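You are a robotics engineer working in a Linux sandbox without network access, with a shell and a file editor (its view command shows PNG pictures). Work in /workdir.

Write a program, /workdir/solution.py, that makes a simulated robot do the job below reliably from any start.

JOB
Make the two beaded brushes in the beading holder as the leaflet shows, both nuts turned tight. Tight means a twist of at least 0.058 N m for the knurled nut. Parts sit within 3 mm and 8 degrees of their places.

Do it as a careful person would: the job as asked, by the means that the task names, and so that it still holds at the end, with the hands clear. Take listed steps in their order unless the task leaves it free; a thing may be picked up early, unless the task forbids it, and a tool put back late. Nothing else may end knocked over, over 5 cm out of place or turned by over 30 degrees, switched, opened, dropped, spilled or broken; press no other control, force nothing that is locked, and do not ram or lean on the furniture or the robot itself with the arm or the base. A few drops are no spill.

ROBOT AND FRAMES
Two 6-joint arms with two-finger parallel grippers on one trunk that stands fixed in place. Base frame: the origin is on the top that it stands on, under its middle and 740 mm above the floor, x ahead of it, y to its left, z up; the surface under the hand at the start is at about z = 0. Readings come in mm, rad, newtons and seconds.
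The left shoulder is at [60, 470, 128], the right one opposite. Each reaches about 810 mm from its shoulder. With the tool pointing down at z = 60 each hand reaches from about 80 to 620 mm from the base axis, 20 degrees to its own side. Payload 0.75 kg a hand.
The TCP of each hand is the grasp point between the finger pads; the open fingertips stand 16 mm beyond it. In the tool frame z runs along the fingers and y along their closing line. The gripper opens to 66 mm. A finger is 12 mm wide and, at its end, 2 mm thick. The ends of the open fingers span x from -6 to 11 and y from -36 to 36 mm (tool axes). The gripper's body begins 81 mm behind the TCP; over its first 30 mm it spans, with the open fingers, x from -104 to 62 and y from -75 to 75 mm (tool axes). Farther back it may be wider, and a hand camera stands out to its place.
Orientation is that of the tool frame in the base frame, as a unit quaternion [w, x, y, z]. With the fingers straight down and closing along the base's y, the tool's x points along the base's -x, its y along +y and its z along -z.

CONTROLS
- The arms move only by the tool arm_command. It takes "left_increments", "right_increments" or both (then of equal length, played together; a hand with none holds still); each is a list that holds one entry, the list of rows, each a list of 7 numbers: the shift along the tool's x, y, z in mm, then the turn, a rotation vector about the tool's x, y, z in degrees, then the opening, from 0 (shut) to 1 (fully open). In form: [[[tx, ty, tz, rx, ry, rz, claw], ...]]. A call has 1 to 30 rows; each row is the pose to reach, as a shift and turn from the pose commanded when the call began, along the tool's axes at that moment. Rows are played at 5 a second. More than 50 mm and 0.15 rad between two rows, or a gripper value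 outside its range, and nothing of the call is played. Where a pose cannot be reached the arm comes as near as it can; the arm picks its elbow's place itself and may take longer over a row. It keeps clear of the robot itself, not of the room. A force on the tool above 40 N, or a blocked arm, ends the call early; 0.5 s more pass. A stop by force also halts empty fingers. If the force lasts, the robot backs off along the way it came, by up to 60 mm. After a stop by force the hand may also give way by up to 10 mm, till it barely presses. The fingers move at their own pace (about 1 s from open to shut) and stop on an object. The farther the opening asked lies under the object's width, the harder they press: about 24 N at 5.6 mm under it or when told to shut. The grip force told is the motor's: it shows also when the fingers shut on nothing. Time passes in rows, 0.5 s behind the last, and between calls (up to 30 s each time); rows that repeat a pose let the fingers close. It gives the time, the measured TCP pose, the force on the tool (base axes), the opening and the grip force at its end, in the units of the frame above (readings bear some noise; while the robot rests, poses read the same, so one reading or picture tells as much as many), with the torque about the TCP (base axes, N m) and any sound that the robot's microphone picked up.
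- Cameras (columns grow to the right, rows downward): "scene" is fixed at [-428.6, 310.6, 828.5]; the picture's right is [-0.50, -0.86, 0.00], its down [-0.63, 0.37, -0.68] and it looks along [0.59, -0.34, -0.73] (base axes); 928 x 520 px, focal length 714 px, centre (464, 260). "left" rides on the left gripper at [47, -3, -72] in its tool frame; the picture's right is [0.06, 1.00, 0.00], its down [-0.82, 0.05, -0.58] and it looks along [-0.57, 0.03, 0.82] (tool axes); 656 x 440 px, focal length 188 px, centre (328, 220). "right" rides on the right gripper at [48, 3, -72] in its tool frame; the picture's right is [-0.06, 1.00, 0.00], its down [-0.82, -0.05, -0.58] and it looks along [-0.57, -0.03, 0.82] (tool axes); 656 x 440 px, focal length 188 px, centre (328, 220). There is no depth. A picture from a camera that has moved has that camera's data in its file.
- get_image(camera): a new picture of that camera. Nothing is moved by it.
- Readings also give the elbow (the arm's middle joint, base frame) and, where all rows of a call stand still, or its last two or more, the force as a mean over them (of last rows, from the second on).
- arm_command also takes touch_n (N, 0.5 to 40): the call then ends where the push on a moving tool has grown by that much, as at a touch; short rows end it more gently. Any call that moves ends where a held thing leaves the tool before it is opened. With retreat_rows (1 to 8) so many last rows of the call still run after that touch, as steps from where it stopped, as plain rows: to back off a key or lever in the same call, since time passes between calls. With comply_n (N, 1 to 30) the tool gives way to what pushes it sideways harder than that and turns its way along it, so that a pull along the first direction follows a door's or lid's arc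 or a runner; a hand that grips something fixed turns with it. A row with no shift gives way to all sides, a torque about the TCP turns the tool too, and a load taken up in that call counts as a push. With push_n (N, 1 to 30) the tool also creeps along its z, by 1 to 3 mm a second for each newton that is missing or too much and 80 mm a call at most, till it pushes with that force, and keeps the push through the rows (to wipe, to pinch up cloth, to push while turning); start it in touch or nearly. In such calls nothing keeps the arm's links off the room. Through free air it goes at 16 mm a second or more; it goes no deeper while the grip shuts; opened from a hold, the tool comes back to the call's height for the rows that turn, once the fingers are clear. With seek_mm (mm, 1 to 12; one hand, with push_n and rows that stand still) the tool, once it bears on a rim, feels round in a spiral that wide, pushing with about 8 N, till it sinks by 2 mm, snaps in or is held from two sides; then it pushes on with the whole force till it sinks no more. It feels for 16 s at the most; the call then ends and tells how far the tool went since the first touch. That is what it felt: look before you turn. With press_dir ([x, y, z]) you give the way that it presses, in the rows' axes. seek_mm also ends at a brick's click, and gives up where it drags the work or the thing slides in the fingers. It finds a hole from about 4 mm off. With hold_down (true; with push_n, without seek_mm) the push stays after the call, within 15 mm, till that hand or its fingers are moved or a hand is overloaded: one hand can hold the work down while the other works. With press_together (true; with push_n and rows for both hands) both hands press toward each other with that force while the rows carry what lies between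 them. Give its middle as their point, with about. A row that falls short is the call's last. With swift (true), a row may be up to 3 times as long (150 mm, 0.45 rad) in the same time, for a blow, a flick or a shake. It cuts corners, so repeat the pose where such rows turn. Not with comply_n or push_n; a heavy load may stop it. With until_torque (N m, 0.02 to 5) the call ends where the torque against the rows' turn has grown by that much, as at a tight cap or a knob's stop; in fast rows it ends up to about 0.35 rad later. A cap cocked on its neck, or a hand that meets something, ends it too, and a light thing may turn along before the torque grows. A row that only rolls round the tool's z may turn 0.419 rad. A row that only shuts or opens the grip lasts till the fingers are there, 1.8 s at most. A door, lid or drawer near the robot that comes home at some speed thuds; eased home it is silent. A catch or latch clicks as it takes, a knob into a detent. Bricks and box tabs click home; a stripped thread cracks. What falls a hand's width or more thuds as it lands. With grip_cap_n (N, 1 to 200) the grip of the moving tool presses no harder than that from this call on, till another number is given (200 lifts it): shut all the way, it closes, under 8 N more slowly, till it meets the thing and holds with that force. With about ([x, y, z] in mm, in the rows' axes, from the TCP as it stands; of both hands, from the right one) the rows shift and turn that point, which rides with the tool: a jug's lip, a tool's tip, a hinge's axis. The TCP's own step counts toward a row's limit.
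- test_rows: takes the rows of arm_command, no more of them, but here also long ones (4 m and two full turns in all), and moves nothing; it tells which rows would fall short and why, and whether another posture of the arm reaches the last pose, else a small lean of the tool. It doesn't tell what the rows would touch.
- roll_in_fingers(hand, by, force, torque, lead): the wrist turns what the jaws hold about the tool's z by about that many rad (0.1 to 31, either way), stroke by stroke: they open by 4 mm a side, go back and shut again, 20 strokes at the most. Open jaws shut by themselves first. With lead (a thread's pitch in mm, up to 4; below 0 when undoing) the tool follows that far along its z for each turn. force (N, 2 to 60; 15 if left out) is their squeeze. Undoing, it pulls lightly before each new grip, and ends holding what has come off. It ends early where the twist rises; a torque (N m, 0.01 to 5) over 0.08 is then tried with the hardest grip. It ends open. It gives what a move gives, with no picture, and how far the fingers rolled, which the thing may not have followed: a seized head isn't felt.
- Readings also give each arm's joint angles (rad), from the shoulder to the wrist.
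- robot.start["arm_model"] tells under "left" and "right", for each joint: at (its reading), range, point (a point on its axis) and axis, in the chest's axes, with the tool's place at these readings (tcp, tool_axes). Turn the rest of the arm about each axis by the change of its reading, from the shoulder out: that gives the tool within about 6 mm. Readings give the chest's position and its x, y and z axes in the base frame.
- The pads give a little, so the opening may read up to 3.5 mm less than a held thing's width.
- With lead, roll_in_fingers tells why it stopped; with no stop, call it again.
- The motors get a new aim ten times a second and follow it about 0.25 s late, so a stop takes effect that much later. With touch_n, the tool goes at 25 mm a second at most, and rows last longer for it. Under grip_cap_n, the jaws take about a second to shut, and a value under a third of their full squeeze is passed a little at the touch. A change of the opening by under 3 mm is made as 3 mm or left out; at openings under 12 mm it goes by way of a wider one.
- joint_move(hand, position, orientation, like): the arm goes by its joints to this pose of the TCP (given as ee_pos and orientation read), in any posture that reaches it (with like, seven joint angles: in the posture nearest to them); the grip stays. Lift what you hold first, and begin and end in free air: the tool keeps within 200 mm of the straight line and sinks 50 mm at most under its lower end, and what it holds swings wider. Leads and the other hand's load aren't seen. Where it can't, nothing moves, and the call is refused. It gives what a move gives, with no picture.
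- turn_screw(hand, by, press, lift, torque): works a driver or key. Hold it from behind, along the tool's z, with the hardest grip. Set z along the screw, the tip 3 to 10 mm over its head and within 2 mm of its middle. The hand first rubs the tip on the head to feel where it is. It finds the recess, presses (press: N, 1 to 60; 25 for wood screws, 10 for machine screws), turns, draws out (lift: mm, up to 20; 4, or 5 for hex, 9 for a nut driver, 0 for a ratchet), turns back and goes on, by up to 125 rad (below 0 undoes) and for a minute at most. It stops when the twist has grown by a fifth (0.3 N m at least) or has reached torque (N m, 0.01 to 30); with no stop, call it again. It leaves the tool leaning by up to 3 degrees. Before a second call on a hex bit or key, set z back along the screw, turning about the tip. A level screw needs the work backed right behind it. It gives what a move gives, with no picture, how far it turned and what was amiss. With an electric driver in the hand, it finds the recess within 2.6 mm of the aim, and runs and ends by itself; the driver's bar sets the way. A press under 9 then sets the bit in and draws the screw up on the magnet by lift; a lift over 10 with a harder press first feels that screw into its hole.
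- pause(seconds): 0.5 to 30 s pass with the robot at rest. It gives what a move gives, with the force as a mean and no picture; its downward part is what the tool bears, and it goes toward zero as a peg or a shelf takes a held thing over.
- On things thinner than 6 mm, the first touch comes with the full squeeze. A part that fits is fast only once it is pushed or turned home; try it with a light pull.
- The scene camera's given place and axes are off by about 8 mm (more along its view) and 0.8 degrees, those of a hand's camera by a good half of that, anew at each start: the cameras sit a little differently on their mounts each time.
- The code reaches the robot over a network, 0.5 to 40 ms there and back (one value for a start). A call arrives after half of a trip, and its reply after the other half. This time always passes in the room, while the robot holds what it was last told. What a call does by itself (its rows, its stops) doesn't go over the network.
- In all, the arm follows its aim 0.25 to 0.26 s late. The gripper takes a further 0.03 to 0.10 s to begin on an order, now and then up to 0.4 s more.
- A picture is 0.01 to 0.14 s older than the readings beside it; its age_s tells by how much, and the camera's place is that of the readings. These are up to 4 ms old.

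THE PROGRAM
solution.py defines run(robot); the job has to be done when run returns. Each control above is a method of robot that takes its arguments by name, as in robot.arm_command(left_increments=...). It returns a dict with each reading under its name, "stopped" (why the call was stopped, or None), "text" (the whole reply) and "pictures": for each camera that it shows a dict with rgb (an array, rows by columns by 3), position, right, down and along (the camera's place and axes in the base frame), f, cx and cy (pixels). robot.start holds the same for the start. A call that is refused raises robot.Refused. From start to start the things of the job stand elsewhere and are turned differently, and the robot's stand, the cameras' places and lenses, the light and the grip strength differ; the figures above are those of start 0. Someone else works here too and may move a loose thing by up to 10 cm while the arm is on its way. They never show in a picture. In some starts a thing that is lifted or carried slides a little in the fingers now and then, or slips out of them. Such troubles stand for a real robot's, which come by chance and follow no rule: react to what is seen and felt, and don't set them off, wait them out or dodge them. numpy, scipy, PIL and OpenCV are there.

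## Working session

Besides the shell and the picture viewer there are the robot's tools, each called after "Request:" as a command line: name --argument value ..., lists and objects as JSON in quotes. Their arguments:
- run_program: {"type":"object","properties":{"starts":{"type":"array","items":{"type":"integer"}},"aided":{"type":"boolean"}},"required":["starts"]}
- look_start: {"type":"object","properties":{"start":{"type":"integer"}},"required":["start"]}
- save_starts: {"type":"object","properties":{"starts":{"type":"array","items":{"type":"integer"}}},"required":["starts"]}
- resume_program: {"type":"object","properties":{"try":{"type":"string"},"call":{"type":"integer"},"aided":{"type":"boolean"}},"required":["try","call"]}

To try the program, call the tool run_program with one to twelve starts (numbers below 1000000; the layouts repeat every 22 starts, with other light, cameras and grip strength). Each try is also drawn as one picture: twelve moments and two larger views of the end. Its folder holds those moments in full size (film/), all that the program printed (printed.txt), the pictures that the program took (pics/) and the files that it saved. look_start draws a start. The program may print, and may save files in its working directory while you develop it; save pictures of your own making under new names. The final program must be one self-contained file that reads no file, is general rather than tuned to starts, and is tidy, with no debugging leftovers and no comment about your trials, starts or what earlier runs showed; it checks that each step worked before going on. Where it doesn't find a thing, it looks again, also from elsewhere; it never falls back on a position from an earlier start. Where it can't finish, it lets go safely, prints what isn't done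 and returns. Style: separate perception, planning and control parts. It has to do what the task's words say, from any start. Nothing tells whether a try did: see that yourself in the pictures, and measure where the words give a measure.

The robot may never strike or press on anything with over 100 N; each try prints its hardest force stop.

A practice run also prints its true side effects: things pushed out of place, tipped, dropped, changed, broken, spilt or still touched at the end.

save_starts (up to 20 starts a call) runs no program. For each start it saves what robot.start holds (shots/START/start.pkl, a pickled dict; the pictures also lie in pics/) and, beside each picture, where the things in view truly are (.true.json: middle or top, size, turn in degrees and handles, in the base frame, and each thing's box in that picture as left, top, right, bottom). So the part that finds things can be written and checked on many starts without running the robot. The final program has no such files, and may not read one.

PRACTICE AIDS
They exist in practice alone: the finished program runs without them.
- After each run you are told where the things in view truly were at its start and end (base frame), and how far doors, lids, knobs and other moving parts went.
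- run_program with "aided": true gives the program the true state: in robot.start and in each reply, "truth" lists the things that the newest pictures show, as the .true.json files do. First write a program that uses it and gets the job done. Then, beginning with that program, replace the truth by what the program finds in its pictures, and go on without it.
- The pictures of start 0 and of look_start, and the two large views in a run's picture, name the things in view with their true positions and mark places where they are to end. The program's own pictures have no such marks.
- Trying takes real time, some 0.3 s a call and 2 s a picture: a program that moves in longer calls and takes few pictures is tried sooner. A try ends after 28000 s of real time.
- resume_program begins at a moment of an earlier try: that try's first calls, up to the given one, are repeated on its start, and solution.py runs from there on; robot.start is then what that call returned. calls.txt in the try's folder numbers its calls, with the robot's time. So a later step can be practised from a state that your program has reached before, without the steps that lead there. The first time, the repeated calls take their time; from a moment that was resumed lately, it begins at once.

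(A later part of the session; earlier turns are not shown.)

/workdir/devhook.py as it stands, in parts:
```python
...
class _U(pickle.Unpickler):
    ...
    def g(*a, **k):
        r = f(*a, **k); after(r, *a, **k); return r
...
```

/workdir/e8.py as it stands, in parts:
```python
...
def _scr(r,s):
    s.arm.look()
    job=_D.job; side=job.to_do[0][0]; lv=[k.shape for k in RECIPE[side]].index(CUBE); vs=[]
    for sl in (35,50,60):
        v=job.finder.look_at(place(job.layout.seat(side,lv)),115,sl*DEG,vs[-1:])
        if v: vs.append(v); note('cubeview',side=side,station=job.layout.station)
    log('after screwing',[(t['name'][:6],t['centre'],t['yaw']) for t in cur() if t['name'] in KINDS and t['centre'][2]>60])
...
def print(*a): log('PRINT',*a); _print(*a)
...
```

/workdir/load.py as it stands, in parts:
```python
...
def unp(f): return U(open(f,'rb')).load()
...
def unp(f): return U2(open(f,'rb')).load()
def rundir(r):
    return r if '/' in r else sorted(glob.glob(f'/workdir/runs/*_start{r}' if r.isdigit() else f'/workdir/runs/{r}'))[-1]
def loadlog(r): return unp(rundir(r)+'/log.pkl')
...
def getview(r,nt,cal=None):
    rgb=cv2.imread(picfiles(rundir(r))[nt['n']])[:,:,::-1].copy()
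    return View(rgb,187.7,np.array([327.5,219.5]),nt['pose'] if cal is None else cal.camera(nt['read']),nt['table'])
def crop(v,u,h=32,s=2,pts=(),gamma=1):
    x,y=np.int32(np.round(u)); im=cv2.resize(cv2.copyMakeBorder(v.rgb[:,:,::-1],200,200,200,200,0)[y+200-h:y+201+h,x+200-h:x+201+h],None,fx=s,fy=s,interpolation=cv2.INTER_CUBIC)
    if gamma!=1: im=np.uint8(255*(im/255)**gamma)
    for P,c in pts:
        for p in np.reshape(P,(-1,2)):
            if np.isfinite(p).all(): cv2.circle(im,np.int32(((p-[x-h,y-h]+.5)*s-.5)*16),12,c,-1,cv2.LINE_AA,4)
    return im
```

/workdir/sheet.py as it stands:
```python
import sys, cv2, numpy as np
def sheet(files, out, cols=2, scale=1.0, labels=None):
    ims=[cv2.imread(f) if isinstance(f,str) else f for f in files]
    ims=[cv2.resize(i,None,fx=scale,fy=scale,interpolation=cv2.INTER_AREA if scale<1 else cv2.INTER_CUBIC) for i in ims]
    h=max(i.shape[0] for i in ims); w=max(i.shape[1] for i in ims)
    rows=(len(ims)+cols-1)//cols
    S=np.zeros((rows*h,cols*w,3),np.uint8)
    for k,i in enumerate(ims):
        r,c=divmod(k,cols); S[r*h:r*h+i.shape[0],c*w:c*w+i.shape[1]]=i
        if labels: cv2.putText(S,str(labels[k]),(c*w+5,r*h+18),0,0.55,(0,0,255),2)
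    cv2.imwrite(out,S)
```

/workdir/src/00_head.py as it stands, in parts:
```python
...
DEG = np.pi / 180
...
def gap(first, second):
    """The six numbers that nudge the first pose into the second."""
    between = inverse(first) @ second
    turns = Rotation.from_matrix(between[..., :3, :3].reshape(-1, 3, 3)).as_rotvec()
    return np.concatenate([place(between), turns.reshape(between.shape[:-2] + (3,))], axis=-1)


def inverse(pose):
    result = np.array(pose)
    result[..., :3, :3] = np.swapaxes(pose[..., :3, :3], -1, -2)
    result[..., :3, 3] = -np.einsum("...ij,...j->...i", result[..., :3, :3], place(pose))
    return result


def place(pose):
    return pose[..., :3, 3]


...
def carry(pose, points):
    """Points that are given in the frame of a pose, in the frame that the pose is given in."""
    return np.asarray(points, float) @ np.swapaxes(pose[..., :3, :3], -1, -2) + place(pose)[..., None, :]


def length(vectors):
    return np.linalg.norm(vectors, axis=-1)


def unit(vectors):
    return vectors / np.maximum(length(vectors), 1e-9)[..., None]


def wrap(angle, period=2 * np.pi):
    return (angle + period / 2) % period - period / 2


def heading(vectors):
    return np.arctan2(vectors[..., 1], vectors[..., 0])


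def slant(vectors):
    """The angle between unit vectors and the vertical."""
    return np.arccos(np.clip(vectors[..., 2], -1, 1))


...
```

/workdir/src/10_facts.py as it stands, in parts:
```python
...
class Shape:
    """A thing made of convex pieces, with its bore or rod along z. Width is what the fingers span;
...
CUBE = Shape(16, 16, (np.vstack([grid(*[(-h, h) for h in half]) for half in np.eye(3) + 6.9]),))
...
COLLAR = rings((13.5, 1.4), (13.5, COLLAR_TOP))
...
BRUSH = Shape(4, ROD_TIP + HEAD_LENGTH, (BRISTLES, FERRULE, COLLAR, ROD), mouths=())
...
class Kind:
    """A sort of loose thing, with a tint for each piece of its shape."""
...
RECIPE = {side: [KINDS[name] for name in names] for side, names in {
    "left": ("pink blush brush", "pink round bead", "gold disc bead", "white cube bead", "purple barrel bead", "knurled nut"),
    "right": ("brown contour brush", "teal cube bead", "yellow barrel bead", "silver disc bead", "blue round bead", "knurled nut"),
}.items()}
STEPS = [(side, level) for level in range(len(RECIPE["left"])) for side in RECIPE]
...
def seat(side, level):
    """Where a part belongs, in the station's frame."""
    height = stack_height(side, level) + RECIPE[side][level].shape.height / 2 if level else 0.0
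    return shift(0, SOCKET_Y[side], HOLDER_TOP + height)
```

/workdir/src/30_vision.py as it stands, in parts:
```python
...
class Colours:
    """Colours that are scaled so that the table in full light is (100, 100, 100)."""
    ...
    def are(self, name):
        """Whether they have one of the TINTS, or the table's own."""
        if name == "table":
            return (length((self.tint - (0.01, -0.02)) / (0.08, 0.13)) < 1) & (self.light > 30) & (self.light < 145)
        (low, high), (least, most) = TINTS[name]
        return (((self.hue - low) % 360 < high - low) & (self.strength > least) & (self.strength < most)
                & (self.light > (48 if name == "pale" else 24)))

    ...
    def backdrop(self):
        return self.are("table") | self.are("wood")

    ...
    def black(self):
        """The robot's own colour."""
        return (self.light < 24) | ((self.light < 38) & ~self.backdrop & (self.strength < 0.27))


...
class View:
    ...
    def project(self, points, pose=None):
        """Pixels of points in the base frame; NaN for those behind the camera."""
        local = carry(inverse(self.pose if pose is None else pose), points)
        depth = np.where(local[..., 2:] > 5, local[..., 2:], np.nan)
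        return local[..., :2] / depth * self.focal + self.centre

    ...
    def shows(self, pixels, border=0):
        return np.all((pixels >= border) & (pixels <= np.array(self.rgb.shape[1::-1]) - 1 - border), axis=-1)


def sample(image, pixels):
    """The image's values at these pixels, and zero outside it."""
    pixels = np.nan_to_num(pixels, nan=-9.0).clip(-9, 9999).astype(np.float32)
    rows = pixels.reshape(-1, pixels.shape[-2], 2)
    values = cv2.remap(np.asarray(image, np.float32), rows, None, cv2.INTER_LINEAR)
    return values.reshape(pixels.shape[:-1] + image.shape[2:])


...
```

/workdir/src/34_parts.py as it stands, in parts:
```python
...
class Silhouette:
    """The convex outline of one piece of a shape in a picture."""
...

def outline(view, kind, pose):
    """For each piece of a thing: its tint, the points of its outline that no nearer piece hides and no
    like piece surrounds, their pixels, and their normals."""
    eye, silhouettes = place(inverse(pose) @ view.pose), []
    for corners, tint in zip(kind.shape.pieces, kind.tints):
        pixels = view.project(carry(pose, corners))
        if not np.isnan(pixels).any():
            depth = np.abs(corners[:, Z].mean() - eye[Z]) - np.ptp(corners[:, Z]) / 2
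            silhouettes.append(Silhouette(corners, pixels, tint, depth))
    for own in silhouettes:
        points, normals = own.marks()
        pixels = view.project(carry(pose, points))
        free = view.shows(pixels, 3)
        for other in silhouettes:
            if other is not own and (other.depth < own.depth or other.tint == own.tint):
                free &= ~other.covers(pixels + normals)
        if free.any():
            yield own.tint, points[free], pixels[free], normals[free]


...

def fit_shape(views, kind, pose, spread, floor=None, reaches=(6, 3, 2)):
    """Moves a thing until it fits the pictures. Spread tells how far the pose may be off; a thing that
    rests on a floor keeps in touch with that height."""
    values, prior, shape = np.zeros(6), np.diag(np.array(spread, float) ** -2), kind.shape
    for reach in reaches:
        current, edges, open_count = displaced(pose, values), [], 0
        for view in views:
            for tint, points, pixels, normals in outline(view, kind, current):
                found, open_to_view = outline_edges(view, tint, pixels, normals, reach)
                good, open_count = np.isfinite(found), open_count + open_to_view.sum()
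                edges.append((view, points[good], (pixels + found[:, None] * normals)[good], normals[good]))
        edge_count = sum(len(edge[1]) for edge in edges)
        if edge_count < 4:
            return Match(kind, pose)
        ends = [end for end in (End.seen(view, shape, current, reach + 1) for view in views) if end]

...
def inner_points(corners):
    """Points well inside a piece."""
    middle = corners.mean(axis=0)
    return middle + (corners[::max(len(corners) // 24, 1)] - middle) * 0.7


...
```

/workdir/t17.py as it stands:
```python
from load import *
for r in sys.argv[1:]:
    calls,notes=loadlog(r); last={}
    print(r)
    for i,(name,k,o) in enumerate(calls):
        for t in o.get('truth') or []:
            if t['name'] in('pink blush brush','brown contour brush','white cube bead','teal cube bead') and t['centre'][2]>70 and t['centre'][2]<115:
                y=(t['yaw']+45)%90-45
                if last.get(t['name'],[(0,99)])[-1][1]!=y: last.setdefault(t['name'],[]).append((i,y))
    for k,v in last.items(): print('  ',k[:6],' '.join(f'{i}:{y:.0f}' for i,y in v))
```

```bash
cd /workdir; time python t25.py 020_start{3,4,6,8} 021_start{0,1,2,5,7,9,10,11} 2>&1 | cut -c1-170 | tail -62
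```

```text
021_start0 249 yellow barrel bead [ 1.7  0.1 -1.8 -9.1] [-0.6 -0.1  3.5  4. ] 0.49 0.68
021_start0 251 yellow barrel bead [ 1.7  0.1 -1.8 -9.1] [-0.6 -0.1  4.3  3.6] 0.49 0.57
021_start0 275 white cube bead [ 0.1 -0.4  1.3 -2.6] [ 0.4  0.  -4.6 -2. ] 0.68 0.5
021_start0 299 silver disc bead [-0.2  0.3  1.  -1.8] [ 0.1 -0.2  0.2  5.8] 0.74 0.68
021_start0 347 blue round bead [-0.4  0.   1.2  2.1] [ 0.1  0.2 -1.3 -5.9] 0.78 0.76
021_start0 395 knurled nut [ 0.1  0.1  0.6 -0.3] [-2.1  0.3 -4.7  3.1] 0.73 0.65
021_start1 163 gold disc bead [-0.7  0.  -0.3  2.9] [-0.1  0.1 -2.4 -6. ] 0.83 0.73
021_start1 241 silver disc bead [-1.4  0.   5.3 -3.4] [ -0.3  -0.1  -3.2 -10.6] 0.51 0.8
021_start1 243 silver disc bead [-1.4  0.   5.3 -3.4] [ 1.1  0.  -7.4  4.4] 0.51 0.81
021_start1 264 purple barrel bead [ 0.9  0.1 -3.3  0.3] [ 0.  -0.1  3.  -5.9] 0.85 0.79
021_start2 218 white cube bead [-2.3  0.2  1.3 10.3] [  1.3  -0.1  -1.2 -10.7] 0.53 0.62
021_start2 220 white cube bead [-2.3  0.2  1.3 10.3] [  1.3   0.2   0.7 -13.9] 0.53 0.56
021_start2 241 silver disc bead [-0.7  0.4  3.9  1.5] [-0.6  0.1  4.8 -0.2] 0.63 0.71
021_start2 243 silver disc bead [-0.7  0.4  3.9  1.5] [ 0.2 -0.3 -6.4 -3.5] 0.63 0.73
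021_start5 63 pink blush brush [-1.5 -0.3 -0.3  0.7] [ 2.3  0.7  2.1 -0.6] 0.56 0.53
021_start5 66 pink blush brush [-1.5 -0.3 -0.3  0.7] [ 4.7 -0.9 -4.2  3.4] 0.56 0.17
021_start7 123 pink round bead [-0.1 -0.1 -1.6 -1.9] [-0.5  0.1 -0.6 16.5] 0.87 0.84
021_start7 128 pink round bead [-0.1 -0.1 -1.6 -1.9] [-1.7  0.1 -1.   8.4] 0.87 0.86
021_start7 263 silver disc bead [-1.9 -0.2  7.4 -1.6] [ 1.3  0.1 -8.9 -2.2] 0.75 0.7
021_start9 179 yellow barrel bead [-0.4 -0.1  2.6 -2.4] [ 0.4  0.1 -3.2 -2.1] 0.5 0.49
021_start9 219 silver disc bead [-1.6 -0.7  4.8 10.3] [ -0.4   0.3  -2.1 -24.5] 0.65 0.76
021_start9 221 silver disc bead [-1.6 -0.7  4.8 10.3] [ -0.3   0.2  -1.7 -21.8] 0.65 0.69
021_start9 241 purple barrel bead [ 0.9  0.  -1.   0. ] [ 0.2  0.   2.7 -9. ] 0.77 0.8
021_start9 266 blue round bead [0.4 0.  1.1 1.8] [-0.   0.2 -0.2 -6. ] 0.74 0.81
021_start10 64 silver disc bead [ 2.6  0.4  3.1 11.7] [ -0.5  -0.5  -3.2 -26.5] 0.6 0.79
021_start10 66 silver disc bead [ 2.6  0.4  3.1 11.7] [ -0.2  -0.8  -1.2 -26.6] 0.6 0.69
021_start10 113 brown contour brush [-0.3 -0.3 -2.  -0.1] [ 0.8 -0.1  4.9 -2. ] 0.63 0.45
021_start10 160 teal cube bead [ 0.4  0.5  2.  -2.5] [-0.9 -0.3  1.5  9.5] 0.66 0.68
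021_start10 168 teal cube bead [ 0.4  0.5  2.  -2.5] [-0.9 -0.4  1.6  9.5] 0.66 0.7
021_start10 173 teal cube bead [ 0.4  0.5  2.  -2.5] [-0.9 -0.3  1.7  9.5] 0.66 0.68
021_start10 182 teal cube bead [ 0.4  0.5  2.  -2.5] [-0.9 -0.3  1.5  9.5] 0.66 0.71
021_start10 191 teal cube bead [ 0.4  0.5  2.  -2.5] [-0.9 -0.4  1.2  9.9] 0.66 0.66
021_start10 317 silver disc bead [-1.6 -0.4  5.3 -9.4] [-0.   0.1 -2.2 -5.3] 0.69 0.8
021_start10 319 silver disc bead [-1.6 -0.4  5.3 -9.4] [ 1.4  0.4 -6.1  9.1] 0.69 0.72
021_start10 341 purple barrel bead [-1.3  0.1 -1.  -6.6] [-0.   0.1 -2.5  7. ] 0.73 0.71
021_start11 77 pink blush brush [ 0.3  0.1  1.9 -2.9] [-0.8  0.3 -4.9  3.6] 0.57 0.36
021_start11 247 silver disc bead [-0.4  0.1  4.3  7.5] [ 0.3 -0.1 -3.1 -7. ] 0.79 0.74
021_start11 249 silver disc bead [-0.4  0.1  4.3  7.5] [ -0.6  -0.1  -2.1 -17.8] 0.79 0.64
021_start11 337 knurled nut [-2.3  0.6 -1.6 -2.4] [-0.3 -0.2  1.9  6.4] 0.8 0.76
021_start11 349 knurled nut [-2.3  0.6 -1.6 -2.4] [-0.6 -0.2  1.2  6.4] 0.8 0.73
pink blush bru  12 med [ 0.1 -0.2 -0.3 -0.7  0.6] mad [0.3 0.4 0.8 0.6] min [-1.5 -0.9 -2.3 -2.9  0.5] max [1.1 0.5 1.9 1. ]
brown contour   11 med [-0.1 -0.1 -0.7  0.   0.6] mad [0.3 0.3 1.5 0.5] min [-1.  -0.6 -2.1 -0.6  0.5] max [1.  0.4 1.2 0.9]
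pink round bea  13 med [ 0.   0.1 -1.5  0.1  0.7] mad [1.  0.2 1.  2.6] min [-2.  -0.1 -2.2 -3.2  0. ] max [2.  0.5 1.3 2. ]
teal cube bead  12 med [-0.2  0.1  1.6 -2.1  0.7] mad [0.5 0.3 1.  2.5] min [ -1.4  -0.3  -0.3 -11.    0.1] max [0.4 0.7 5.3 0.6]
gold disc bead  11 med [-0.4  0.1 -0.4  2.4  0.8] mad [0.5 0.1 1.2 2.7] min [-1.  -0.1 -1.7 -1.5  0.7] max [0.7 0.2 1.6 5.5]
yellow barrel   11 med [-0.   0.  -0.6  0.7  0.7] mad [0.6 0.1 1.5 2.6] min [-1.  -0.1 -3.3 -9.1  0.4] max [1.7 0.3 2.6 3.3]
white cube bea  11 med [-0.2  0.   1.3 -0.4  0.7] mad [0.5 0.2 0.5 2.6] min [-2.3 -0.4  0.3 -6.1  0.5] max [ 0.4  0.6  4.6 11.5]
silver disc be  13 med [-1.4  0.1  3.9 -0.7  0.6] mad [1.  0.4 2.1 5.7] min [-2.2 -0.7 -2.2 -9.4  0.4] max [ 2.6  0.7  7.4 11.7]
purple barrel   12 med [-0.   0.1 -0.5  0.   0.7] mad [1.1 0.1 1.9 1.2] min [-1.6  0.  -3.3 -6.6  0.7] max [0.9 0.4 2.3 1.3]
blue round bea  13 med [ 0.2  0.   1.  -0.2  0.7] mad [0.8 0.2 1.2 1.1] min [-1.  -0.1 -0.9 -9.3  0.7] max [1.2 0.4 2.3 2.1]
knurled nut     25 med [-0.1  0.1 -1.6 -0.2  0.7] mad [0.7 0.2 0.9 1.8] min [-2.3 -0.2 -3.8 -6.2  0.5] max [1.2 0.6 3.7 3.9]
pink blush bru  24 med [-0.   0.1 -0.3  0.4  0.5] mad [0.2 0.2 1.5 1.2] min [-0.8 -0.9 -4.9 -1.1  0.2] max [4.7 0.7 2.1 3.6]
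brown contour   22 med [ 0.2  0.   0.8 -0.4  0.6] mad [0.5 0.1 2.  1.5] min [-0.8 -0.2 -1.1 -2.5  0.4] max [1.  0.9 4.9 1.3]
pink round bea  32 med [-0.   0.   0.  -0.6  0.8] mad [0.1 0.1 1.  2.3] min [-1.7 -0.3 -1.9 -9.8  0.5] max [ 0.2  0.2  3.7 16.5]
teal cube bead  28 med [-0.1 -0.1  0.6  0.5  0.7] mad [0.2 0.3 1.5 4.5] min [-1.2 -0.7 -4.2 -4.5  0.1] max [ 0.6  0.5  4.3 12.5]
gold disc bead  22 med [-0.  -0.  -0.2 -1.5  0.9] mad [0.1 0.1 0.7 3.2] min [-0.2 -0.2 -2.4 -7.1  0.5] max [0.2 0.1 0.5 2.7]
yellow barrel   22 med [ 0.1  0.1  0.1 -1.   0.7] mad [0.1 0.1 1.4 1.9] min [-0.6 -0.3 -3.2 -9.4  0.4] max [0.4 0.2 4.3 4. ]
white cube bea  23 med [ 0.  -0.  -0.2 -0.8  0.7] mad [0.3 0.2 1.  1.8] min [ -0.2  -0.4  -7.3 -14.    0.5] max [1.6 0.2 2.9 1.8]
silver disc be  26 med [ 0.  -0.1 -1.9 -3.2  0.7] mad [0.6 0.2 2.6 7.5] min [ -1.9  -1.1  -8.9 -26.6   0.5] max [ 1.6  0.4 10.7 10.5]
purple barrel   24 med [ 0.  -0.  -0.1 -1.   0.8] mad [0.2 0.1 1.2 3.7] min [-0.3 -0.3 -3.9 -9.   0.6] max [0.3 0.1 3.3 7. ]
blue round bea  26 med [-0.   0.  -0.5 -0.5  0.8] mad [0.2 0.2 0.7 1.2] min [-0.2 -0.2 -2.8 -6.   0.6] max [0.2 0.3 0.7 1.6]
knurled nut     54 med [0.  0.  0.  1.2 0.8] mad [0.2 0.2 1.2 2.8] min [-2.1 -0.2 -4.7 -5.   0.5] max [0.5 0.4 2.4 6.4]
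real	0m18.609s
user	0m16.667s
sys	0m0.370s
```

```bash
cd /workdir; cat > t29.py <<'EOF'
from load import *
ims=[]; E=[]
for r in sys.argv[1:]:
    calls,notes=loadlog(r); V={n['n']:n for n in notes if n['kind']=='view'}
    out=[]
    for h in [n for n in notes if n['kind']=='cubeview']:
        side=h['side']; lv=[k.shape for k in RECIPE[side]].index(CUBE); k=RECIPE[side][lv]; p=h['station']@seat(side,lv)
        v=getview(r,V[h['n']]); T=[t for t in calls[h['n']][2]['truth'] if t['name']==k.name]
        if not T or length(T[0]['centre']-place(p))>12: continue
        ty=wrap(T[0]['yaw'],90); mt=fit_shape([v],k,p,(1.5,1.5,1,.01,.01,.3))
        e=wrap(gap(p,mt.pose)[5]/DEG,90); d=unit(v.eye-place(p))
        out.append(f"{side[0]} t{ty:.0f} e{e:.1f} o{mt.outline:.2f} sl{slant(d)/DEG:.0f} az{wrap(heading(d)/DEG,90):.0f}")
        u=v.project([place(p)])[0]; im=crop(v,u,30,3,[(np.vstack([o[2] for o in outline(v,k,mt.pose)]),(0,0,255))]); cv2.putText(im,out[-1][:14],(4,14),0,.5,(255,255,255),1); ims.append(im)
    print(r,' | '.join(out))
sheet(ims[:24],'v/a.png',6)
EOF
python t29.py 021_start{1,2,5,7,9,10,11,0}
```

```text
021_start1 
021_start2 
021_start5 
021_start7 
021_start9 
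021_start10 
021_start11 
021_start0 Traceback (most recent call last):
  File "/workdir/t29.py", line 15, in <module>
    sheet(ims[:24],'v/a.png',6)
    ~~~~~^^^^^^^^^^^^^^^^^^^^^^
  File "/workdir/sheet.py", line 5, in sheet
    h=max(i.shape[0] for i in ims); w=max(i.shape[1] for i in ims)
ValueError: max() iterable argument is empty
```

View /workdir/v/a.png

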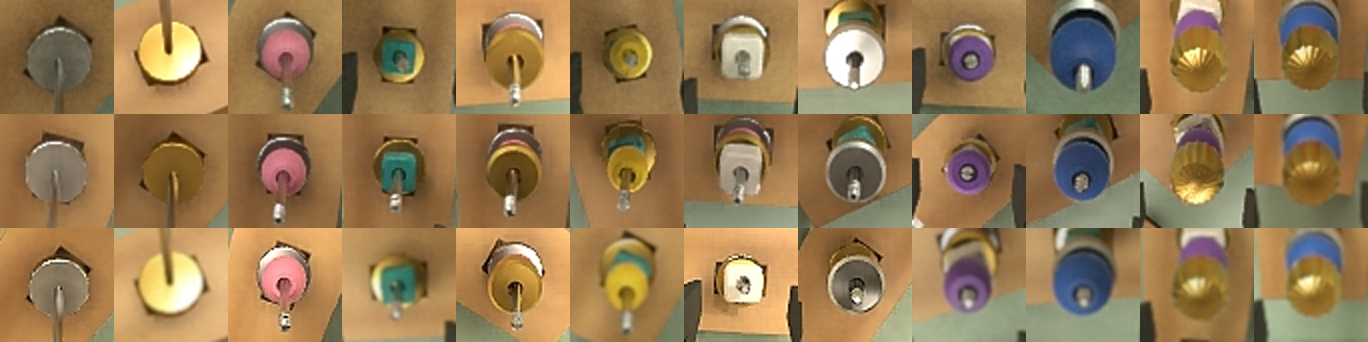

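```bash
cd /workdir; grep -c . runs/021_start1/log.txt; grep -h "after screwing" runs/021_start1/log.txt | cut -c1-500; python - <<'EOF'
from load import *
from collections import Counter
for r in ('021_start1','021_start2'):
    calls,notes=loadlog(r); print(Counter(n['kind'] for n in notes))
    for h in [n for n in notes if n['kind']=='cubeview'][:2]: print(h['n'],calls[h['n']][0],[(t['name'],t['centre']) for t in calls[h['n']][2]['truth']])
EOF
```

```text
186
[416 606s] after screwing [('pink b', [166.0, 93.0, 76.0], 92.0), ('pink r', [166.0, 93.0, 81.0], -125.0), ('gold d', [165.0, 93.0, 95.0], -146.0), ('white ', [166.0, 92.0, 108.0], -108.0), ('purple', [165.0, 93.0, 126.0], -172.0), ('brown ', [165.0, 9.0, 76.0], 90.0), ('teal c', [165.0, 9.0, 80.0], 0.0), ('yellow', [165.0, 8.0, 98.0], -37.0), ('silver', [165.0, 9.0, 113.0], -85.0), ('blue r', [165.0, 9.0, 127.0], 151.0), ('knurle', [166.0, 93.0, 144.0], -161.0)]
[515 764s] after screwing [('pink b', [166.0, 93.0, 76.0], 92.0), ('pink r', [166.0, 93.0, 81.0], -125.0), ('gold d', [165.0, 93.0, 95.0], -146.0), ('white ', [166.0, 92.0, 108.0], -108.0), ('purple', [165.0, 93.0, 126.0], -172.0), ('brown ', [165.0, 8.0, 76.0], 90.0), ('teal c', [165.0, 8.0, 80.0], -2.0), ('yellow', [165.0, 8.0, 98.0], -40.0), ('silver', [165.0, 8.0, 113.0], -85.0), ('blue r', [165.0, 8.0, 127.0], 151.0), ('knurle', [165.0, 8.0, 144.0], -85.0), ('knurle', [166.0, 93.0, 144.0], 
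Counter({'follow': 260, 'view': 111, 'held': 26, 'inspect': 15, 'mounted': 14, 'again': 13})
Counter({'follow': 247, 'view': 113, 'held': 28, 'inspect': 15, 'again': 14, 'mounted': 14})
```

```bash
cd /workdir; python t17.py 021_start{1,2,9,7} | cut -c1-260; grep -n "roll\|twists\|CHECK" runs/021_start1/log.txt | sed -n 11,45p | cut -c1-170; grep -n "def in_sight" -A12 src/36_stock.py
```

```text
021_start1
   pink b 68:-4 69:3 222:4 346:1 347:0 370:-12 371:-11 375:-12 392:-10 397:-11 398:-10 404:-13 405:-8 409:-12 410:-13 412:-14 413:1 414:2
   brown  98:0 439:-12 459:-11 461:-10 467:-12 473:-10 481:-12 489:-11 490:-12 491:-7 495:-13 496:-12 500:-4 508:-10 509:-13 510:-14 512:1 513:0
   teal c 145:0 439:-11 440:-10 459:-9 467:-11 471:-10 472:-11 481:-13 491:-8 495:-15 500:-6 508:-12 509:-16 512:-1 513:-2
   white  222:0 346:-16 347:-18 370:-30 371:-29 375:-30 392:-29 397:-30 398:-29 404:-32 405:-27 409:-31 410:-33 413:-18
021_start2
   pink b 84:-3 141:-2 349:-4 368:-12 369:-11 373:-12 378:-11 379:-8 383:-10 391:-13 392:-12 400:-9 401:-8 406:-11 407:-13 410:2
   brown  113:-4 164:-5 204:-4 291:-3 433:-2 434:1 454:-12 455:-11 460:-13 461:-12 469:-11 470:-10 474:-12 475:-11 480:-12 486:-10 496:-13 498:-14 499:1 500:2
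   teal c 164:1 204:2 291:3 433:7 434:10 454:-3 455:-2 460:-4 461:-3 469:-2 470:-1 474:-4 475:-3 480:-5 481:-4 486:-2 496:-5 497:-6 499:9
   white  223:0 348:-1 349:-3 368:-12 369:-9 372:-11 373:-12 378:-11 379:-8 382:-9 383:-11 391:-13 400:-10 401:-8 406:-12 407:-13 409:-14 410:1
021_start9
   pink b 65:0 313:1 314:0 333:-12 338:-11 339:-12 345:-11 349:-12 350:-11 351:-9 354:-12 355:-11 360:-10 361:-8 367:-12 368:-14 370:1
   brown  92:0 412:-2 413:-13 414:-12 418:-11 419:-12 422:-11 423:-12 433:-13 434:-2 437:-3 438:-13 439:-12 442:-13 443:-3 444:-2 449:-7 450:-11 451:-14 453:0 454:1
   teal c 139:-1 393:0 412:-2 413:-13 414:-12 423:-13 424:-12 433:-13 434:-3 438:-14 439:-13 443:-3 449:-7 450:-12 451:-14 452:-15 453:0
   white  204:1 247:0 312:7 313:8 333:-4 339:-5 345:-4 351:-2 354:-4 359:-3 361:0 367:-4 368:-6 370:9 371:8
021_start7
   pink b 65:-4 134:0 338:1 339:0 360:-12 361:-11 365:-13 366:-12 377:-13 378:-8 383:-12 384:-7 388:-6 396:-10 397:-13 402:-14 403:1 404:2
   brown  93:0 94:1 268:2 427:0 428:-2 446:-6 447:-12 448:-7 451:-9 452:-7 453:-8 457:-12 473:-2 481:-8 487:-7 488:-12 489:-13 491:-14 492:1 493:-1
   teal c 155:0 156:1 197:2 268:3 310:2 427:-3 428:-5 446:-9 447:-15 448:-10 451:-13 452:-12 457:-17 458:-16 466:-17 472:-16 473:-6 481:-13 487:-12 488:-16 489:-17 490:-18 492:-3 493:-5
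   white  220:0 338:5 339:4 360:-8 365:-10 371:-9 372:-10 373:-9 377:-10 378:-5 383:-9 384:-4 389:-3 396:-8 397:-11 403:4 404:5
98:[272 386s] CHECKPOINT right4 call 272
108:[294 409s] CHECKPOINT left5 call 294
123:[347 486s]   roll 5.3 wrist 2.74 twist 0.03
125:[360 501s] twists 0.017138985148463272 [0.02, 0.03, -0.0, 0.01, 0.04, 0.04, 0.01, -0.01]
126:[363 506s]   roll -3.51 wrist -2.74 twist -0.04
128:[370 518s]   roll 5.5 wrist 2.8 twist 0.07
129:[372 522s]   roll -5.56 wrist -2.73 twist 0.0
131:[375 533s]   roll 5.5 wrist 2.8 twist 0.01
132:[377 537s]   roll -5.56 wrist -2.73 twist -0.01
134:[382 549s]   roll 5.5 wrist 2.8 twist 0.02
135:[384 553s]   roll -5.56 wrist -2.73 twist -0.01
137:[391 565s]   roll 5.5 wrist 2.8 twist 0.04
138:[393 569s]   roll -5.56 wrist -2.74 twist -0.05
140:[397 577s]   roll 5.5 wrist 2.81 twist 0.02
141:[399 581s]   roll -5.57 wrist -2.74 twist 0.05
144:[407 598s]   roll -3.79 wrist -0.98 twist 0.0
146:[412 602s] twists True [0.03, 0.13, 0.16, 0.17]
147:[413 603s]   roll -0.28 wrist -0.95 twist -0.03
149:[416 606s] CHECKPOINT right5 call 416
157:[439 644s]   roll 5.57 wrist 2.74 twist 0.01
159:[452 659s] twists 0.011216009207098091 [0.0, 0.03, 0.03, 0.03, -0.0, -0.02, -0.03, 0.04]
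160:[455 664s]   roll -3.52 wrist -2.74 twist -0.03
162:[460 675s]   roll 5.5 wrist 2.8 twist 0.0
163:[462 680s]   roll -5.55 wrist -2.74 twist -0.01
165:[467 688s]   roll 5.5 wrist 2.8 twist 0.02
166:[469 692s]   roll -5.55 wrist -2.73 twist -0.01
168:[472 700s]   roll 5.5 wrist 2.8 twist 0.03
169:[474 704s]   roll -5.56 wrist -2.73 twist 0.01
171:[481 718s]   roll 5.5 wrist 2.8 twist 0.04
172:[483 722s]   roll -5.56 wrist -2.74 twist -0.04
174:[490 732s]   roll 5.5 wrist 2.8 twist 0.03
175:[492 737s]   roll -5.55 wrist -2.73 twist -0.02
177:[495 744s]   roll 5.5 wrist 2.8 twist 0.07
178:[497 749s]   roll -5.56 wrist -2.73 twist -0.02
181:[503 754s]   roll 1.55 wrist -1.01 twist 0.02
38:def in_sight(eyes, spots, solids, margin=0.0):
39-    """Whether the lines from eyes to spots pass all solids by a margin."""
40-    eyes, spots = np.broadcast_arrays(eyes, spots)
41-    points = spots[..., None, :] + (eyes - spots)[..., None, :] * np.linspace(0, 1, 18)[:, None] ** 1.5
42-    return distances(solids, points).min(axis=(-1, -2)) > margin
43-
44-
45-@dataclass
46-class Sighting:
47-    """A patch of a tint that has the size of a part and lies on the table or the wood."""
48-    view: View
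49-    tint: str
50-    spot: np.ndarray
```

```bash
cd /workdir; grep -n "twists\|roll\|after scr\|TEXT\|STOP" runs/021_start10/log.txt | tail -12 | cut -c1-260; cat t18.py; cat t16.py
```

```text
191:[518 777s]   roll -5.5 wrist -2.73 twist -0.04
193:[525 788s]   roll 5.5 wrist 2.75 twist 0.02
194:[527 792s]   roll -5.5 wrist -2.74 twist 0.01
196:[530 802s]   roll 5.5 wrist 2.74 twist 0.01
197:[532 806s]   roll -5.5 wrist -2.73 twist 0.0
199:[536 818s]   roll 5.5 wrist 2.74 twist 0.01
200:[538 822s]   roll -5.5 wrist -2.74 twist -0.02
202:[541 831s] STOPPED arm_command stopped in row 21 (right hand): the torque grew by the amount asked; the commanded pose is now the measured one
203:[544 835s]   roll -2.92 wrist -0.98 twist -0.02
205:[551 840s] twists True [0.1, 0.08, 0.12, 0.12, 0.15]
206:[552 841s]   roll -0.28 wrist -0.87 twist -0.05
207:[555 844s] after screwing [('brown ', [165.0, -92.0, 76.0], -89.0), ('teal c', [165.0, -93.0, 80.0], -178.0), ('yellow', [165.0, -93.0, 98.0], -65.0), ('silver', [165.0, -93.0, 113.0], -173.0), ('blue r', [165.0, -92.0, 127.0], -71.0), ('knurle', [165.0, -
from load import *
r=sys.argv[1]; nm=sys.argv[2]; a,b=map(int,sys.argv[3:5]); calls,notes=loadlog(r)
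for i in range(a,b+1):
    name,k,o=calls[i]
    h=next((x for x in('left','right') if x+'_increments' in k or k.get('hand')==x or k.get('camera')==x),'left')
    rows=k.get(h+'_increments',[[[0]*7]])[0]
    print(i,name[:5],h[0],len(rows),np.round(rows[-1],1).tolist() if name=='arm_command' else '','w',o.get(h+'_grip_width'),[(t['name'][:6],[round(c) for c in t['centre']],t['yaw'],t['tilt']) for t in o.get('truth') or [] if any(t['name'].startswith(x) for x in nm.split(','))])
from load import *
r=sys.argv[1]; a,b=map(int,sys.argv[2:4]); calls,notes=loadlog(r)
F={n['n']:n for n in notes if n['kind']=='follow'}
for i in range(a,b+1):
    name,k,o=calls[i]
    if name in('get_image','test_rows'): print(i,name); continue
    h=next((x for x in('left','right') if x+'_increments' in k or k.get('hand')==x),'left')
    rows=k.get(h+'_increments',[[[0]*7]])[0]
    print(i,name,len(rows),np.round(rows[-1],1),'pos',o[h+'_ee_pos'],'F',o[h+'_wrist_force'],'w',o[h+'_grip_width'],'miss',F[i]['miss'].round(1) if i in F else '',o['stopped'] and 'STOP')
```

```bash
cd /workdir; grep -n "twists\|after scr\|TEXT\|STOP" runs/021_start10/log.txt | head -12 | cut -c1-200; N=$(grep -h "twists True" runs/021_start10/log.txt | head -1 | sed 's/\[\([0-9]*\) .*/\1/'); python t18.py 021_start10 "pink b,knurl" $((N-1)) $((N+5)) | cut -c1-230; python t16.py 021_start10 $((N-1)) $((N+4)) | cut -c1-200
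```

```text
149:[406 591s] twists 0.004460607998193003 [0.02, 0.01, 0.0, -0.01, 0.04, -0.03, 0.01, 0.01]
167:[450 677s] STOPPED arm_command stopped in row 22 (right hand): the torque grew by the amount asked; the commanded pose is now the measured one
170:[461 687s] twists True [0.03, -0.0, 0.09, 0.1, 0.14]
172:[465 691s] after screwing [('pink b', [163.0, -10.0, 119.0], 90.0), ('pink r', [163.0, -10.0, 124.0], -37.0), ('gold d', [162.0, -10.0, 138.0], 120.0), ('white ', [162.0, -11.0, 151.0], -108.0), (
174:[466 695s] TEXT arm_command heard: thud
184:[501 742s] twists 0.012846465094447692 [0.01, 0.0, 0.02, 0.02, 0.01, -0.0, 0.03, 0.01]
202:[541 831s] STOPPED arm_command stopped in row 21 (right hand): the torque grew by the amount asked; the commanded pose is now the measured one
205:[551 840s] twists True [0.1, 0.08, 0.12, 0.12, 0.15]
207:[555 844s] after screwing [('brown ', [165.0, -92.0, 76.0], -89.0), ('teal c', [165.0, -93.0, 80.0], -178.0), ('yellow', [165.0, -93.0, 98.0], -65.0), ('silver', [165.0, -93.0, 113.0], -173.0), ('
460 arm_c r 1 [0.0, 0.0, 0.0, 0.0, 0.0, 4.6, 0.0] w 15.9 [('pink b', [165, -9, 76], 77.0, 0), ('knurle', [165, -9, 145], -129.0, 0)]
461 arm_c r 1 [0.0, 0.0, 0.0, 0.0, -0.0, 4.6, 0.0] w 15.9 [('pink b', [165, -9, 76], 77.0, 0), ('knurle', [165, -9, 145], -134.0, 0)]
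462 arm_c r 3 [0.0, 0.0, 0.0, -0.0, -0.0, -16.0, 0.0] w 15.9 [('pink b', [166, -8, 76], 91.0, 1), ('knurle', [166, -9, 145], -119.0, 1)]
463 arm_c r 1 [0.0, 0.0, 0.0, 0.0, 0.0, 0.0, 0.4] w 27.8 [('pink b', [164, -9, 76], 90.0, 3), ('knurle', [161, -12, 145], -120.0, 3)]
464 arm_c r 5 [-3.2, -2.1, -28.4, -1.3, 0.9, 0.1, 0.4] w 27.8 [('pink b', [163, -10, 119], 90.0, 2), ('knurle', [161, -11, 187], -120.0, 2)]
465 get_i r 1  w None [('pink b', [163, -10, 119], 90.0, 2), ('knurle', [161, -11, 187], -120.0, 2)]
466 arm_c r 15 [97.0, 307.6, 149.1, -7.1, 30.9, 26.4, 0.4] w 27.8 [('pink b', [65, -8, 13], 170.0, 93), ('knurle', [51, -76, 10], -7.0, 93)]
460 arm_command 1 [0.  0.  0.  0.  0.  4.6 0. ] pos [166.6, -10.1, 154.4] F [1.9, 10.0, 1.7] w 15.9 miss  None
461 arm_command 1 [ 0.   0.   0.   0.  -0.   4.6  0. ] pos [166.6, -10.1, 154.5] F [-0.4, 2.0, 0.1] w 15.9 miss  None
462 arm_command 3 [  0.   0.   0.  -0.  -0. -16.   0.] pos [167.0, -9.7, 154.2] F [1.7, 8.8, 0.7] w 15.9 miss  None
463 arm_command 1 [0.  0.  0.  0.  0.  0.  0.4] pos [166.6, -10.0, 154.3] F [-0.3, 0.2, -0.6] w 27.8 miss  None
464 arm_command 5 [ -3.2  -2.1 -28.4  -1.3   0.9   0.1   0.4] pos [166.9, -9.4, 196.8] F [-2.5, -11.7, -5.2] w 27.8 miss [-0.4 -0.5 -0.5] None
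465 get_image
```

```bash
cd /workdir; cat > t27.py <<'EOF'
from load import *
from collections import defaultdict
S=defaultdict(list)
for r in sys.argv[1:]:
    calls,notes=loadlog(r); V={n['n']:n for n in notes if n['kind']=='view'}
    job,_=unp(rundir(r)+'/ck_prep.pkl'); L=job.layout
    for h in [n for n in notes if n['kind']=='mounted']:
        v=getview(r,V[h['n']]); side,lv=min(STEPS,key=lambda s:length(place(L.seat(*s))-place(h['pose'])))
        tests=[(side,lv,'pos')]+[(side,lv+1,'neg')]*(lv<5)+[('right',0,'neg')]*((side,lv)==('left',0))
        for s,l,tag in tests:
            k=RECIPE[s][l]; p=L.seat(s,l)
            if not v.shows(v.project([place(p)])[0],25): continue
            if tag=='pos' and not any(t['name']==k.name and length(t['centre']-place(p))<15 for t in calls[h['n']][2]['truth']): tag='neg'
            mt=fit_shape([v],k,p,(1,1,1,.003,.003,.2)); pc=2*(l==0)
            C=Colours(sample(v.colour,v.project(carry(mt.pose,inner_points(k.shape.pieces[pc])))))
            low=RECIPE[s][l-1].tints[2*(l==1)] if l else 'wood'
            S[k.name,tag].append((C.are(k.tints[pc]).mean(),C.are(low).mean(),C.backdrop.mean(),C.black.mean(),mt.outline))
for k,v in sorted(S.items()):
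    v=np.array(v); print(f'{k[0][:14]:15}',k[1],len(v),*[f'{n} {v[:,i].min():.2f}/{np.median(v[:,i]):.2f}/{v[:,i].max():.2f}' for i,n in enumerate(('own','low','back','black','outl'))])
    if k[0].startswith('silver'): print(v.T)
EOF
python t27.py 020_start{3,4,6,8} 021_start{0,1,2,5,7,9,10,11}
```

```text
blue round bea  neg 11 own 0.00/0.00/0.00 low 0.15/0.92/1.00 back 0.00/0.00/0.00 black 0.00/0.04/0.08 outl 0.17/0.42/0.47
blue round bea  pos 11 own 0.81/0.88/1.00 low 0.00/0.04/0.12 back 0.00/0.00/0.04 black 0.00/0.00/0.00 outl 0.65/0.77/0.89
brown contour   neg 12 own 0.00/0.00/0.07 low 0.00/0.64/0.89 back 0.00/0.64/0.89 black 0.07/0.23/1.00 outl 0.04/0.06/0.15
brown contour   pos 11 own 0.50/0.79/1.00 low 0.00/0.00/0.00 back 0.00/0.00/0.04 black 0.00/0.00/0.00 outl 0.33/0.39/0.41
gold disc bead  neg 11 own 0.00/0.00/0.00 low 0.61/0.86/1.00 back 0.00/0.00/0.07 black 0.00/0.00/0.00 outl 0.12/0.29/0.64
gold disc bead  pos 11 own 0.86/0.89/1.00 low 0.00/0.00/0.00 back 0.00/0.04/0.14 black 0.00/0.00/0.00 outl 0.49/0.62/0.68
knurled nut     neg 23 own 0.00/0.00/0.00 low 0.25/0.68/1.00 back 0.00/0.14/0.61 black 0.00/0.00/0.00 outl 0.00/0.16/0.63
knurled nut     pos 20 own 0.93/1.00/1.00 low 0.00/0.00/0.00 back 0.00/0.00/0.00 black 0.00/0.00/0.00 outl 0.46/0.68/0.76
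pink blush bru  pos 12 own 0.93/1.00/1.00 low 0.00/0.00/0.07 back 0.00/0.00/0.07 black 0.00/0.00/0.00 outl 0.44/0.49/0.61
pink round bea  neg 12 own 0.00/0.00/0.00 low 0.88/1.00/1.00 back 0.00/0.00/0.04 black 0.00/0.00/0.00 outl 0.17/0.19/0.37
pink round bea  pos 11 own 0.85/0.92/1.00 low 0.00/0.00/0.00 back 0.00/0.00/0.00 black 0.00/0.00/0.00 outl 0.40/0.72/0.80
purple barrel   neg 11 own 0.00/0.00/0.00 low 0.88/1.00/1.00 back 0.00/0.00/0.08 black 0.00/0.00/0.00 outl 0.23/0.30/0.36
purple barrel   pos 11 own 0.80/0.88/1.00 low 0.00/0.12/0.16 back 0.00/0.00/0.00 black 0.00/0.00/0.00 outl 0.55/0.78/0.83
silver disc be  neg 11 own 0.00/0.00/0.14 low 0.46/0.64/1.00 back 0.00/0.32/0.50 black 0.00/0.00/0.00 outl 0.06/0.13/0.50
[[0.   0.   0.14 0.14 0.   0.   0.   0.   0.   0.14 0.07]
 [0.61 1.   0.54 0.5  0.64 0.61 0.71 0.46 0.93 0.71 0.79]
 [0.36 0.   0.32 0.36 0.36 0.36 0.21 0.5  0.   0.14 0.14]
 [0.   0.   0.   0.   0.   0.   0.   0.   0.   0.   0.  ]
 [0.06 0.5  0.18 0.11 0.06 0.12 0.15 0.19 0.46 0.13 0.09]]
silver disc be  pos 11 own 0.04/1.00/1.00 low 0.00/0.00/0.00 back 0.00/0.00/0.00 black 0.00/0.00/0.00 outl 0.50/0.67/0.83
[[1.   0.57 1.   1.   0.04 0.96 1.   1.   1.   1.   0.43]
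 [0.   0.   0.   0.   0.   0.   0.   0.   0.   0.   0.  ]
 [0.   0.   0.   0.   0.   0.   0.   0.   0.   0.   0.  ]
 [0.   0.   0.   0.   0.   0.   0.   0.   0.   0.   0.  ]
 [0.83 0.54 0.53 0.5  0.71 0.7  0.61 0.67 0.67 0.62 0.68]]
teal cube bead  neg 11 own 0.00/0.00/0.00 low 0.50/0.75/1.00 back 0.00/0.04/0.21 black 0.00/0.00/0.00 outl 0.12/0.24/0.29
teal cube bead  pos 11 own 0.75/1.00/1.00 low 0.00/0.00/0.00 back 0.00/0.00/0.17 black 0.00/0.00/0.00 outl 0.50/0.66/0.72
white cube bea  neg 11 own 0.00/0.00/0.25 low 0.75/0.83/1.00 back 0.00/0.00/0.17 black 0.00/0.00/0.00 outl 0.17/0.29/0.40
white cube bea  pos 11 own 0.92/1.00/1.00 low 0.00/0.00/0.00 back 0.00/0.00/0.00 black 0.00/0.00/0.00 outl 0.52/0.72/0.81
yellow barrel   neg 11 own 0.00/0.00/0.00 low 0.36/0.84/0.88 back 0.00/0.08/0.60 black 0.00/0.00/0.00 outl 0.05/0.18/0.25
yellow barrel   pos 11 own 0.88/1.00/1.00 low 0.00/0.00/0.00 back 0.00/0.00/0.00 black 0.00/0.00/0.00 outl 0.26/0.50/0.65
```

```bash
cd /workdir; python - <<'EOF'
import re
s=open('src/34_parts.py').read()
s=s.replace('''def outline(view, kind, pose):
    """For each piece of a thing: its tint, the points of its outline that no nearer piece hides and no
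    like piece surrounds, their pixels, and their normals."""
    eye, silhouettes = place(inverse(pose) @ view.pose), []
''','''def outline(view, kind, pose, covers=()):
    """For each piece of a thing: its tint, the points of its outline that no nearer piece hides and no
    like piece surrounds, their pixels, and their normals. Covers are the corners of pieces in front of it."""
    eye, silhouettes = place(inverse(pose) @ view.pose), []
    in_front = [Silhouette(corners, view.project(corners), None, -np.inf) for corners in covers]
''').replace("for other in silhouettes:\n","for other in silhouettes + in_front:\n")
s=s.replace("def fit_shape(views, kind, pose, spread, floor=None, reaches=(6, 3, 2)):","def fit_shape(views, kind, pose, spread, floor=None, reaches=(6, 3, 2), covers=()):").replace("in outline(view, kind, current):","in outline(view, kind, current, covers):")
open('src/34_parts.py','w').write(s)
EOF
cat > t30.py <<'EOF'
from load import *
R=[]; ims=[]
for r in sys.argv[1:]:
    calls,notes=loadlog(r); V={n['n']:n for n in notes if n['kind']=='view'}
    job,_=unp(rundir(r)+'/ck_prep.pkl'); L=job.layout; last=None
    for h in [n for n in notes if n['kind']=='held' and n['thing'].shape is not BRUSH and n['tool'][2,3]>150]:
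        k=h['thing']; p=h['tool']@h['guess']
        side=min(RECIPE,key=lambda s:length((place(L.seat(s,0))-place(p))[:2]))
        if length((place(L.seat(side,0))-place(p))[:2])>8: continue
        lv=RECIPE[side].index(k); low=RECIPE[side][lv-1]; sp=L.seat(side,lv-1); v=getview(r,V[h['n']])
        if lv==1: low=Kind('collar',Shape(27,3,(COLLAR,),()),(low.tints[2],))
        cov=[carry(p,k.shape.corners*1.15)]
        mt=fit_shape([v],low,sp,(2.5,2.5,.3,.003,.003,.2),covers=cov); d=(place(mt.pose)-place(sp))[:2]
        T={t['name']:t for t in calls[h['n']][2]['truth'] if length((np.array(t['centre'])-place(p))[:2])<12 and (t['name']!=k.name or t['centre'][2]>150)}
        if k.name not in T or RECIPE[side][lv-1].name not in T: continue
        true=np.array(T[RECIPE[side][lv-1].name]['centre'][:2])-T[k.name]['centre'][:2]-(place(sp)-place(p))[:2]
        R.append(np.r_[true,d,mt.outline,lv])
        if length(true)>2 or length(d)>2: print(r,h['n'],V[h['n']]['hand'],k.name,'true',true.round(1),'vis',d.round(1),round(mt.outline,2))
R=np.array(R); g=R[:,4]>.4
print(len(R),g.mean(),'blind rms',np.sqrt((R[g,:2]**2).sum(1).mean()),'vis rms',np.sqrt(((R[g,:2]-R[g,2:4])**2).sum(1).mean()),'half',np.sqrt(((R[g,:2]-R[g,2:4]/2)**2).sum(1).mean()))
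for lv in range(1,6): g=(R[:,4]>.4)&(R[:,5]==lv); print(lv,g.sum(),(R[:,5]==lv).sum(),[np.sqrt(((R[g,:2]-a*R[g,2:4])**2).sum(1).mean()).round(2) for a in (0,.5,1)])
EOF
python t30.py 020_start{3,4,6,8} 021_start{0,1,2,5,7,9,10,11} | cut -c1-150
```

```text
020_start3 154 right teal cube bead true [ 0.6 -0.8] vis [-0.5 -2.3] 0.68
020_start4 114 left pink round bead true [2.3 0.3] vis [0.9 0.4] 0.77
020_start4 190 left yellow barrel bead true [0.2 0.1] vis [ 0.3 -5.6] 0.61
020_start8 186 left gold disc bead true [ 0.3 -0.4] vis [0.8 4.4] 0.39
020_start8 334 right knurled nut true [0.4 1.6] vis [-3. -1.] 0.5
021_start0 142 left pink round bead true [-0.2  2.4] vis [1.  0.1] 0.84
021_start0 151 left pink round bead true [0.1 2.6] vis [0.9 0.6] 0.79
021_start0 160 left pink round bead true [-0.2  2.1] vis [0.9 0.2] 0.81
021_start0 169 left pink round bead true [-0.5  2.9] vis [0.9 0.5] 0.8
021_start0 251 right yellow barrel bead true [1.9 2.6] vis [1.8 0.2] 0.53
021_start0 301 left silver disc bead true [ 1.  -0.4] vis [-0.7 -3. ] 0.23
021_start0 347 left blue round bead true [-0.5 -0.5] vis [ 3.  -3.6] 0.45
021_start0 391 right knurled nut true [1.9 1.1] vis [ 0.5 -0.4] 0.77
021_start0 395 right knurled nut true [2.1 3.6] vis [0.5 0.5] 0.76
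021_start1 243 left silver disc bead true [-0.2 -2. ] vis [-0.6 -0.8] 0.49
021_start2 220 left white cube bead true [-0.5 -0.6] vis [-2.8 -0.8] 0.54
021_start2 265 left purple barrel bead true [2.  0.6] vis [ 0.6 -0.3] 0.56
021_start2 430 right knurled nut true [0.5 2.7] vis [0.2 0.6] 0.75
021_start10 137 left pink round bead true [1.3 1.8] vis [0.6 0.9] 0.83
021_start10 364 left blue round bead true [1.3 2. ] vis [0. 0.] 0.0
021_start11 131 left pink round bead true [ 1.7 -2.7] vis [0.8 0.1] 0.75
021_start11 137 left pink round bead true [ 2.2 -2.8] vis [ 0.9 -0.8] 0.78
021_start11 182 left gold disc bead true [-1.3  1.6] vis [-0.8  1.4] 0.75
021_start11 337 right knurled nut true [1.9 2.3] vis [ 0.5 -0.1] 0.85
021_start11 341 right knurled nut true [2.9 2.3] vis [0.9 0.2] 0.8
021_start11 349 right knurled nut true [2.6 2.1] vis [0.4 0.1] 0.82
124 0.9274193548387096 blind rms 1.4986790676445008 vis rms 1.5467655043789073 half 1.3898785176952964
1 32 32 [np.float64(1.66), np.float64(1.49), np.float64(1.5)]
2 21 22 [np.float64(1.28), np.float64(1.17), np.float64(1.53)]
3 20 23 [np.float64(1.09), np.float64(1.07), np.float64(1.33)]
4 17 22 [np.float64(1.12), np.float64(1.07), np.float64(1.46)]
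5 25 25 [np.float64(1.9), np.float64(1.79), np.float64(1.81)]
```

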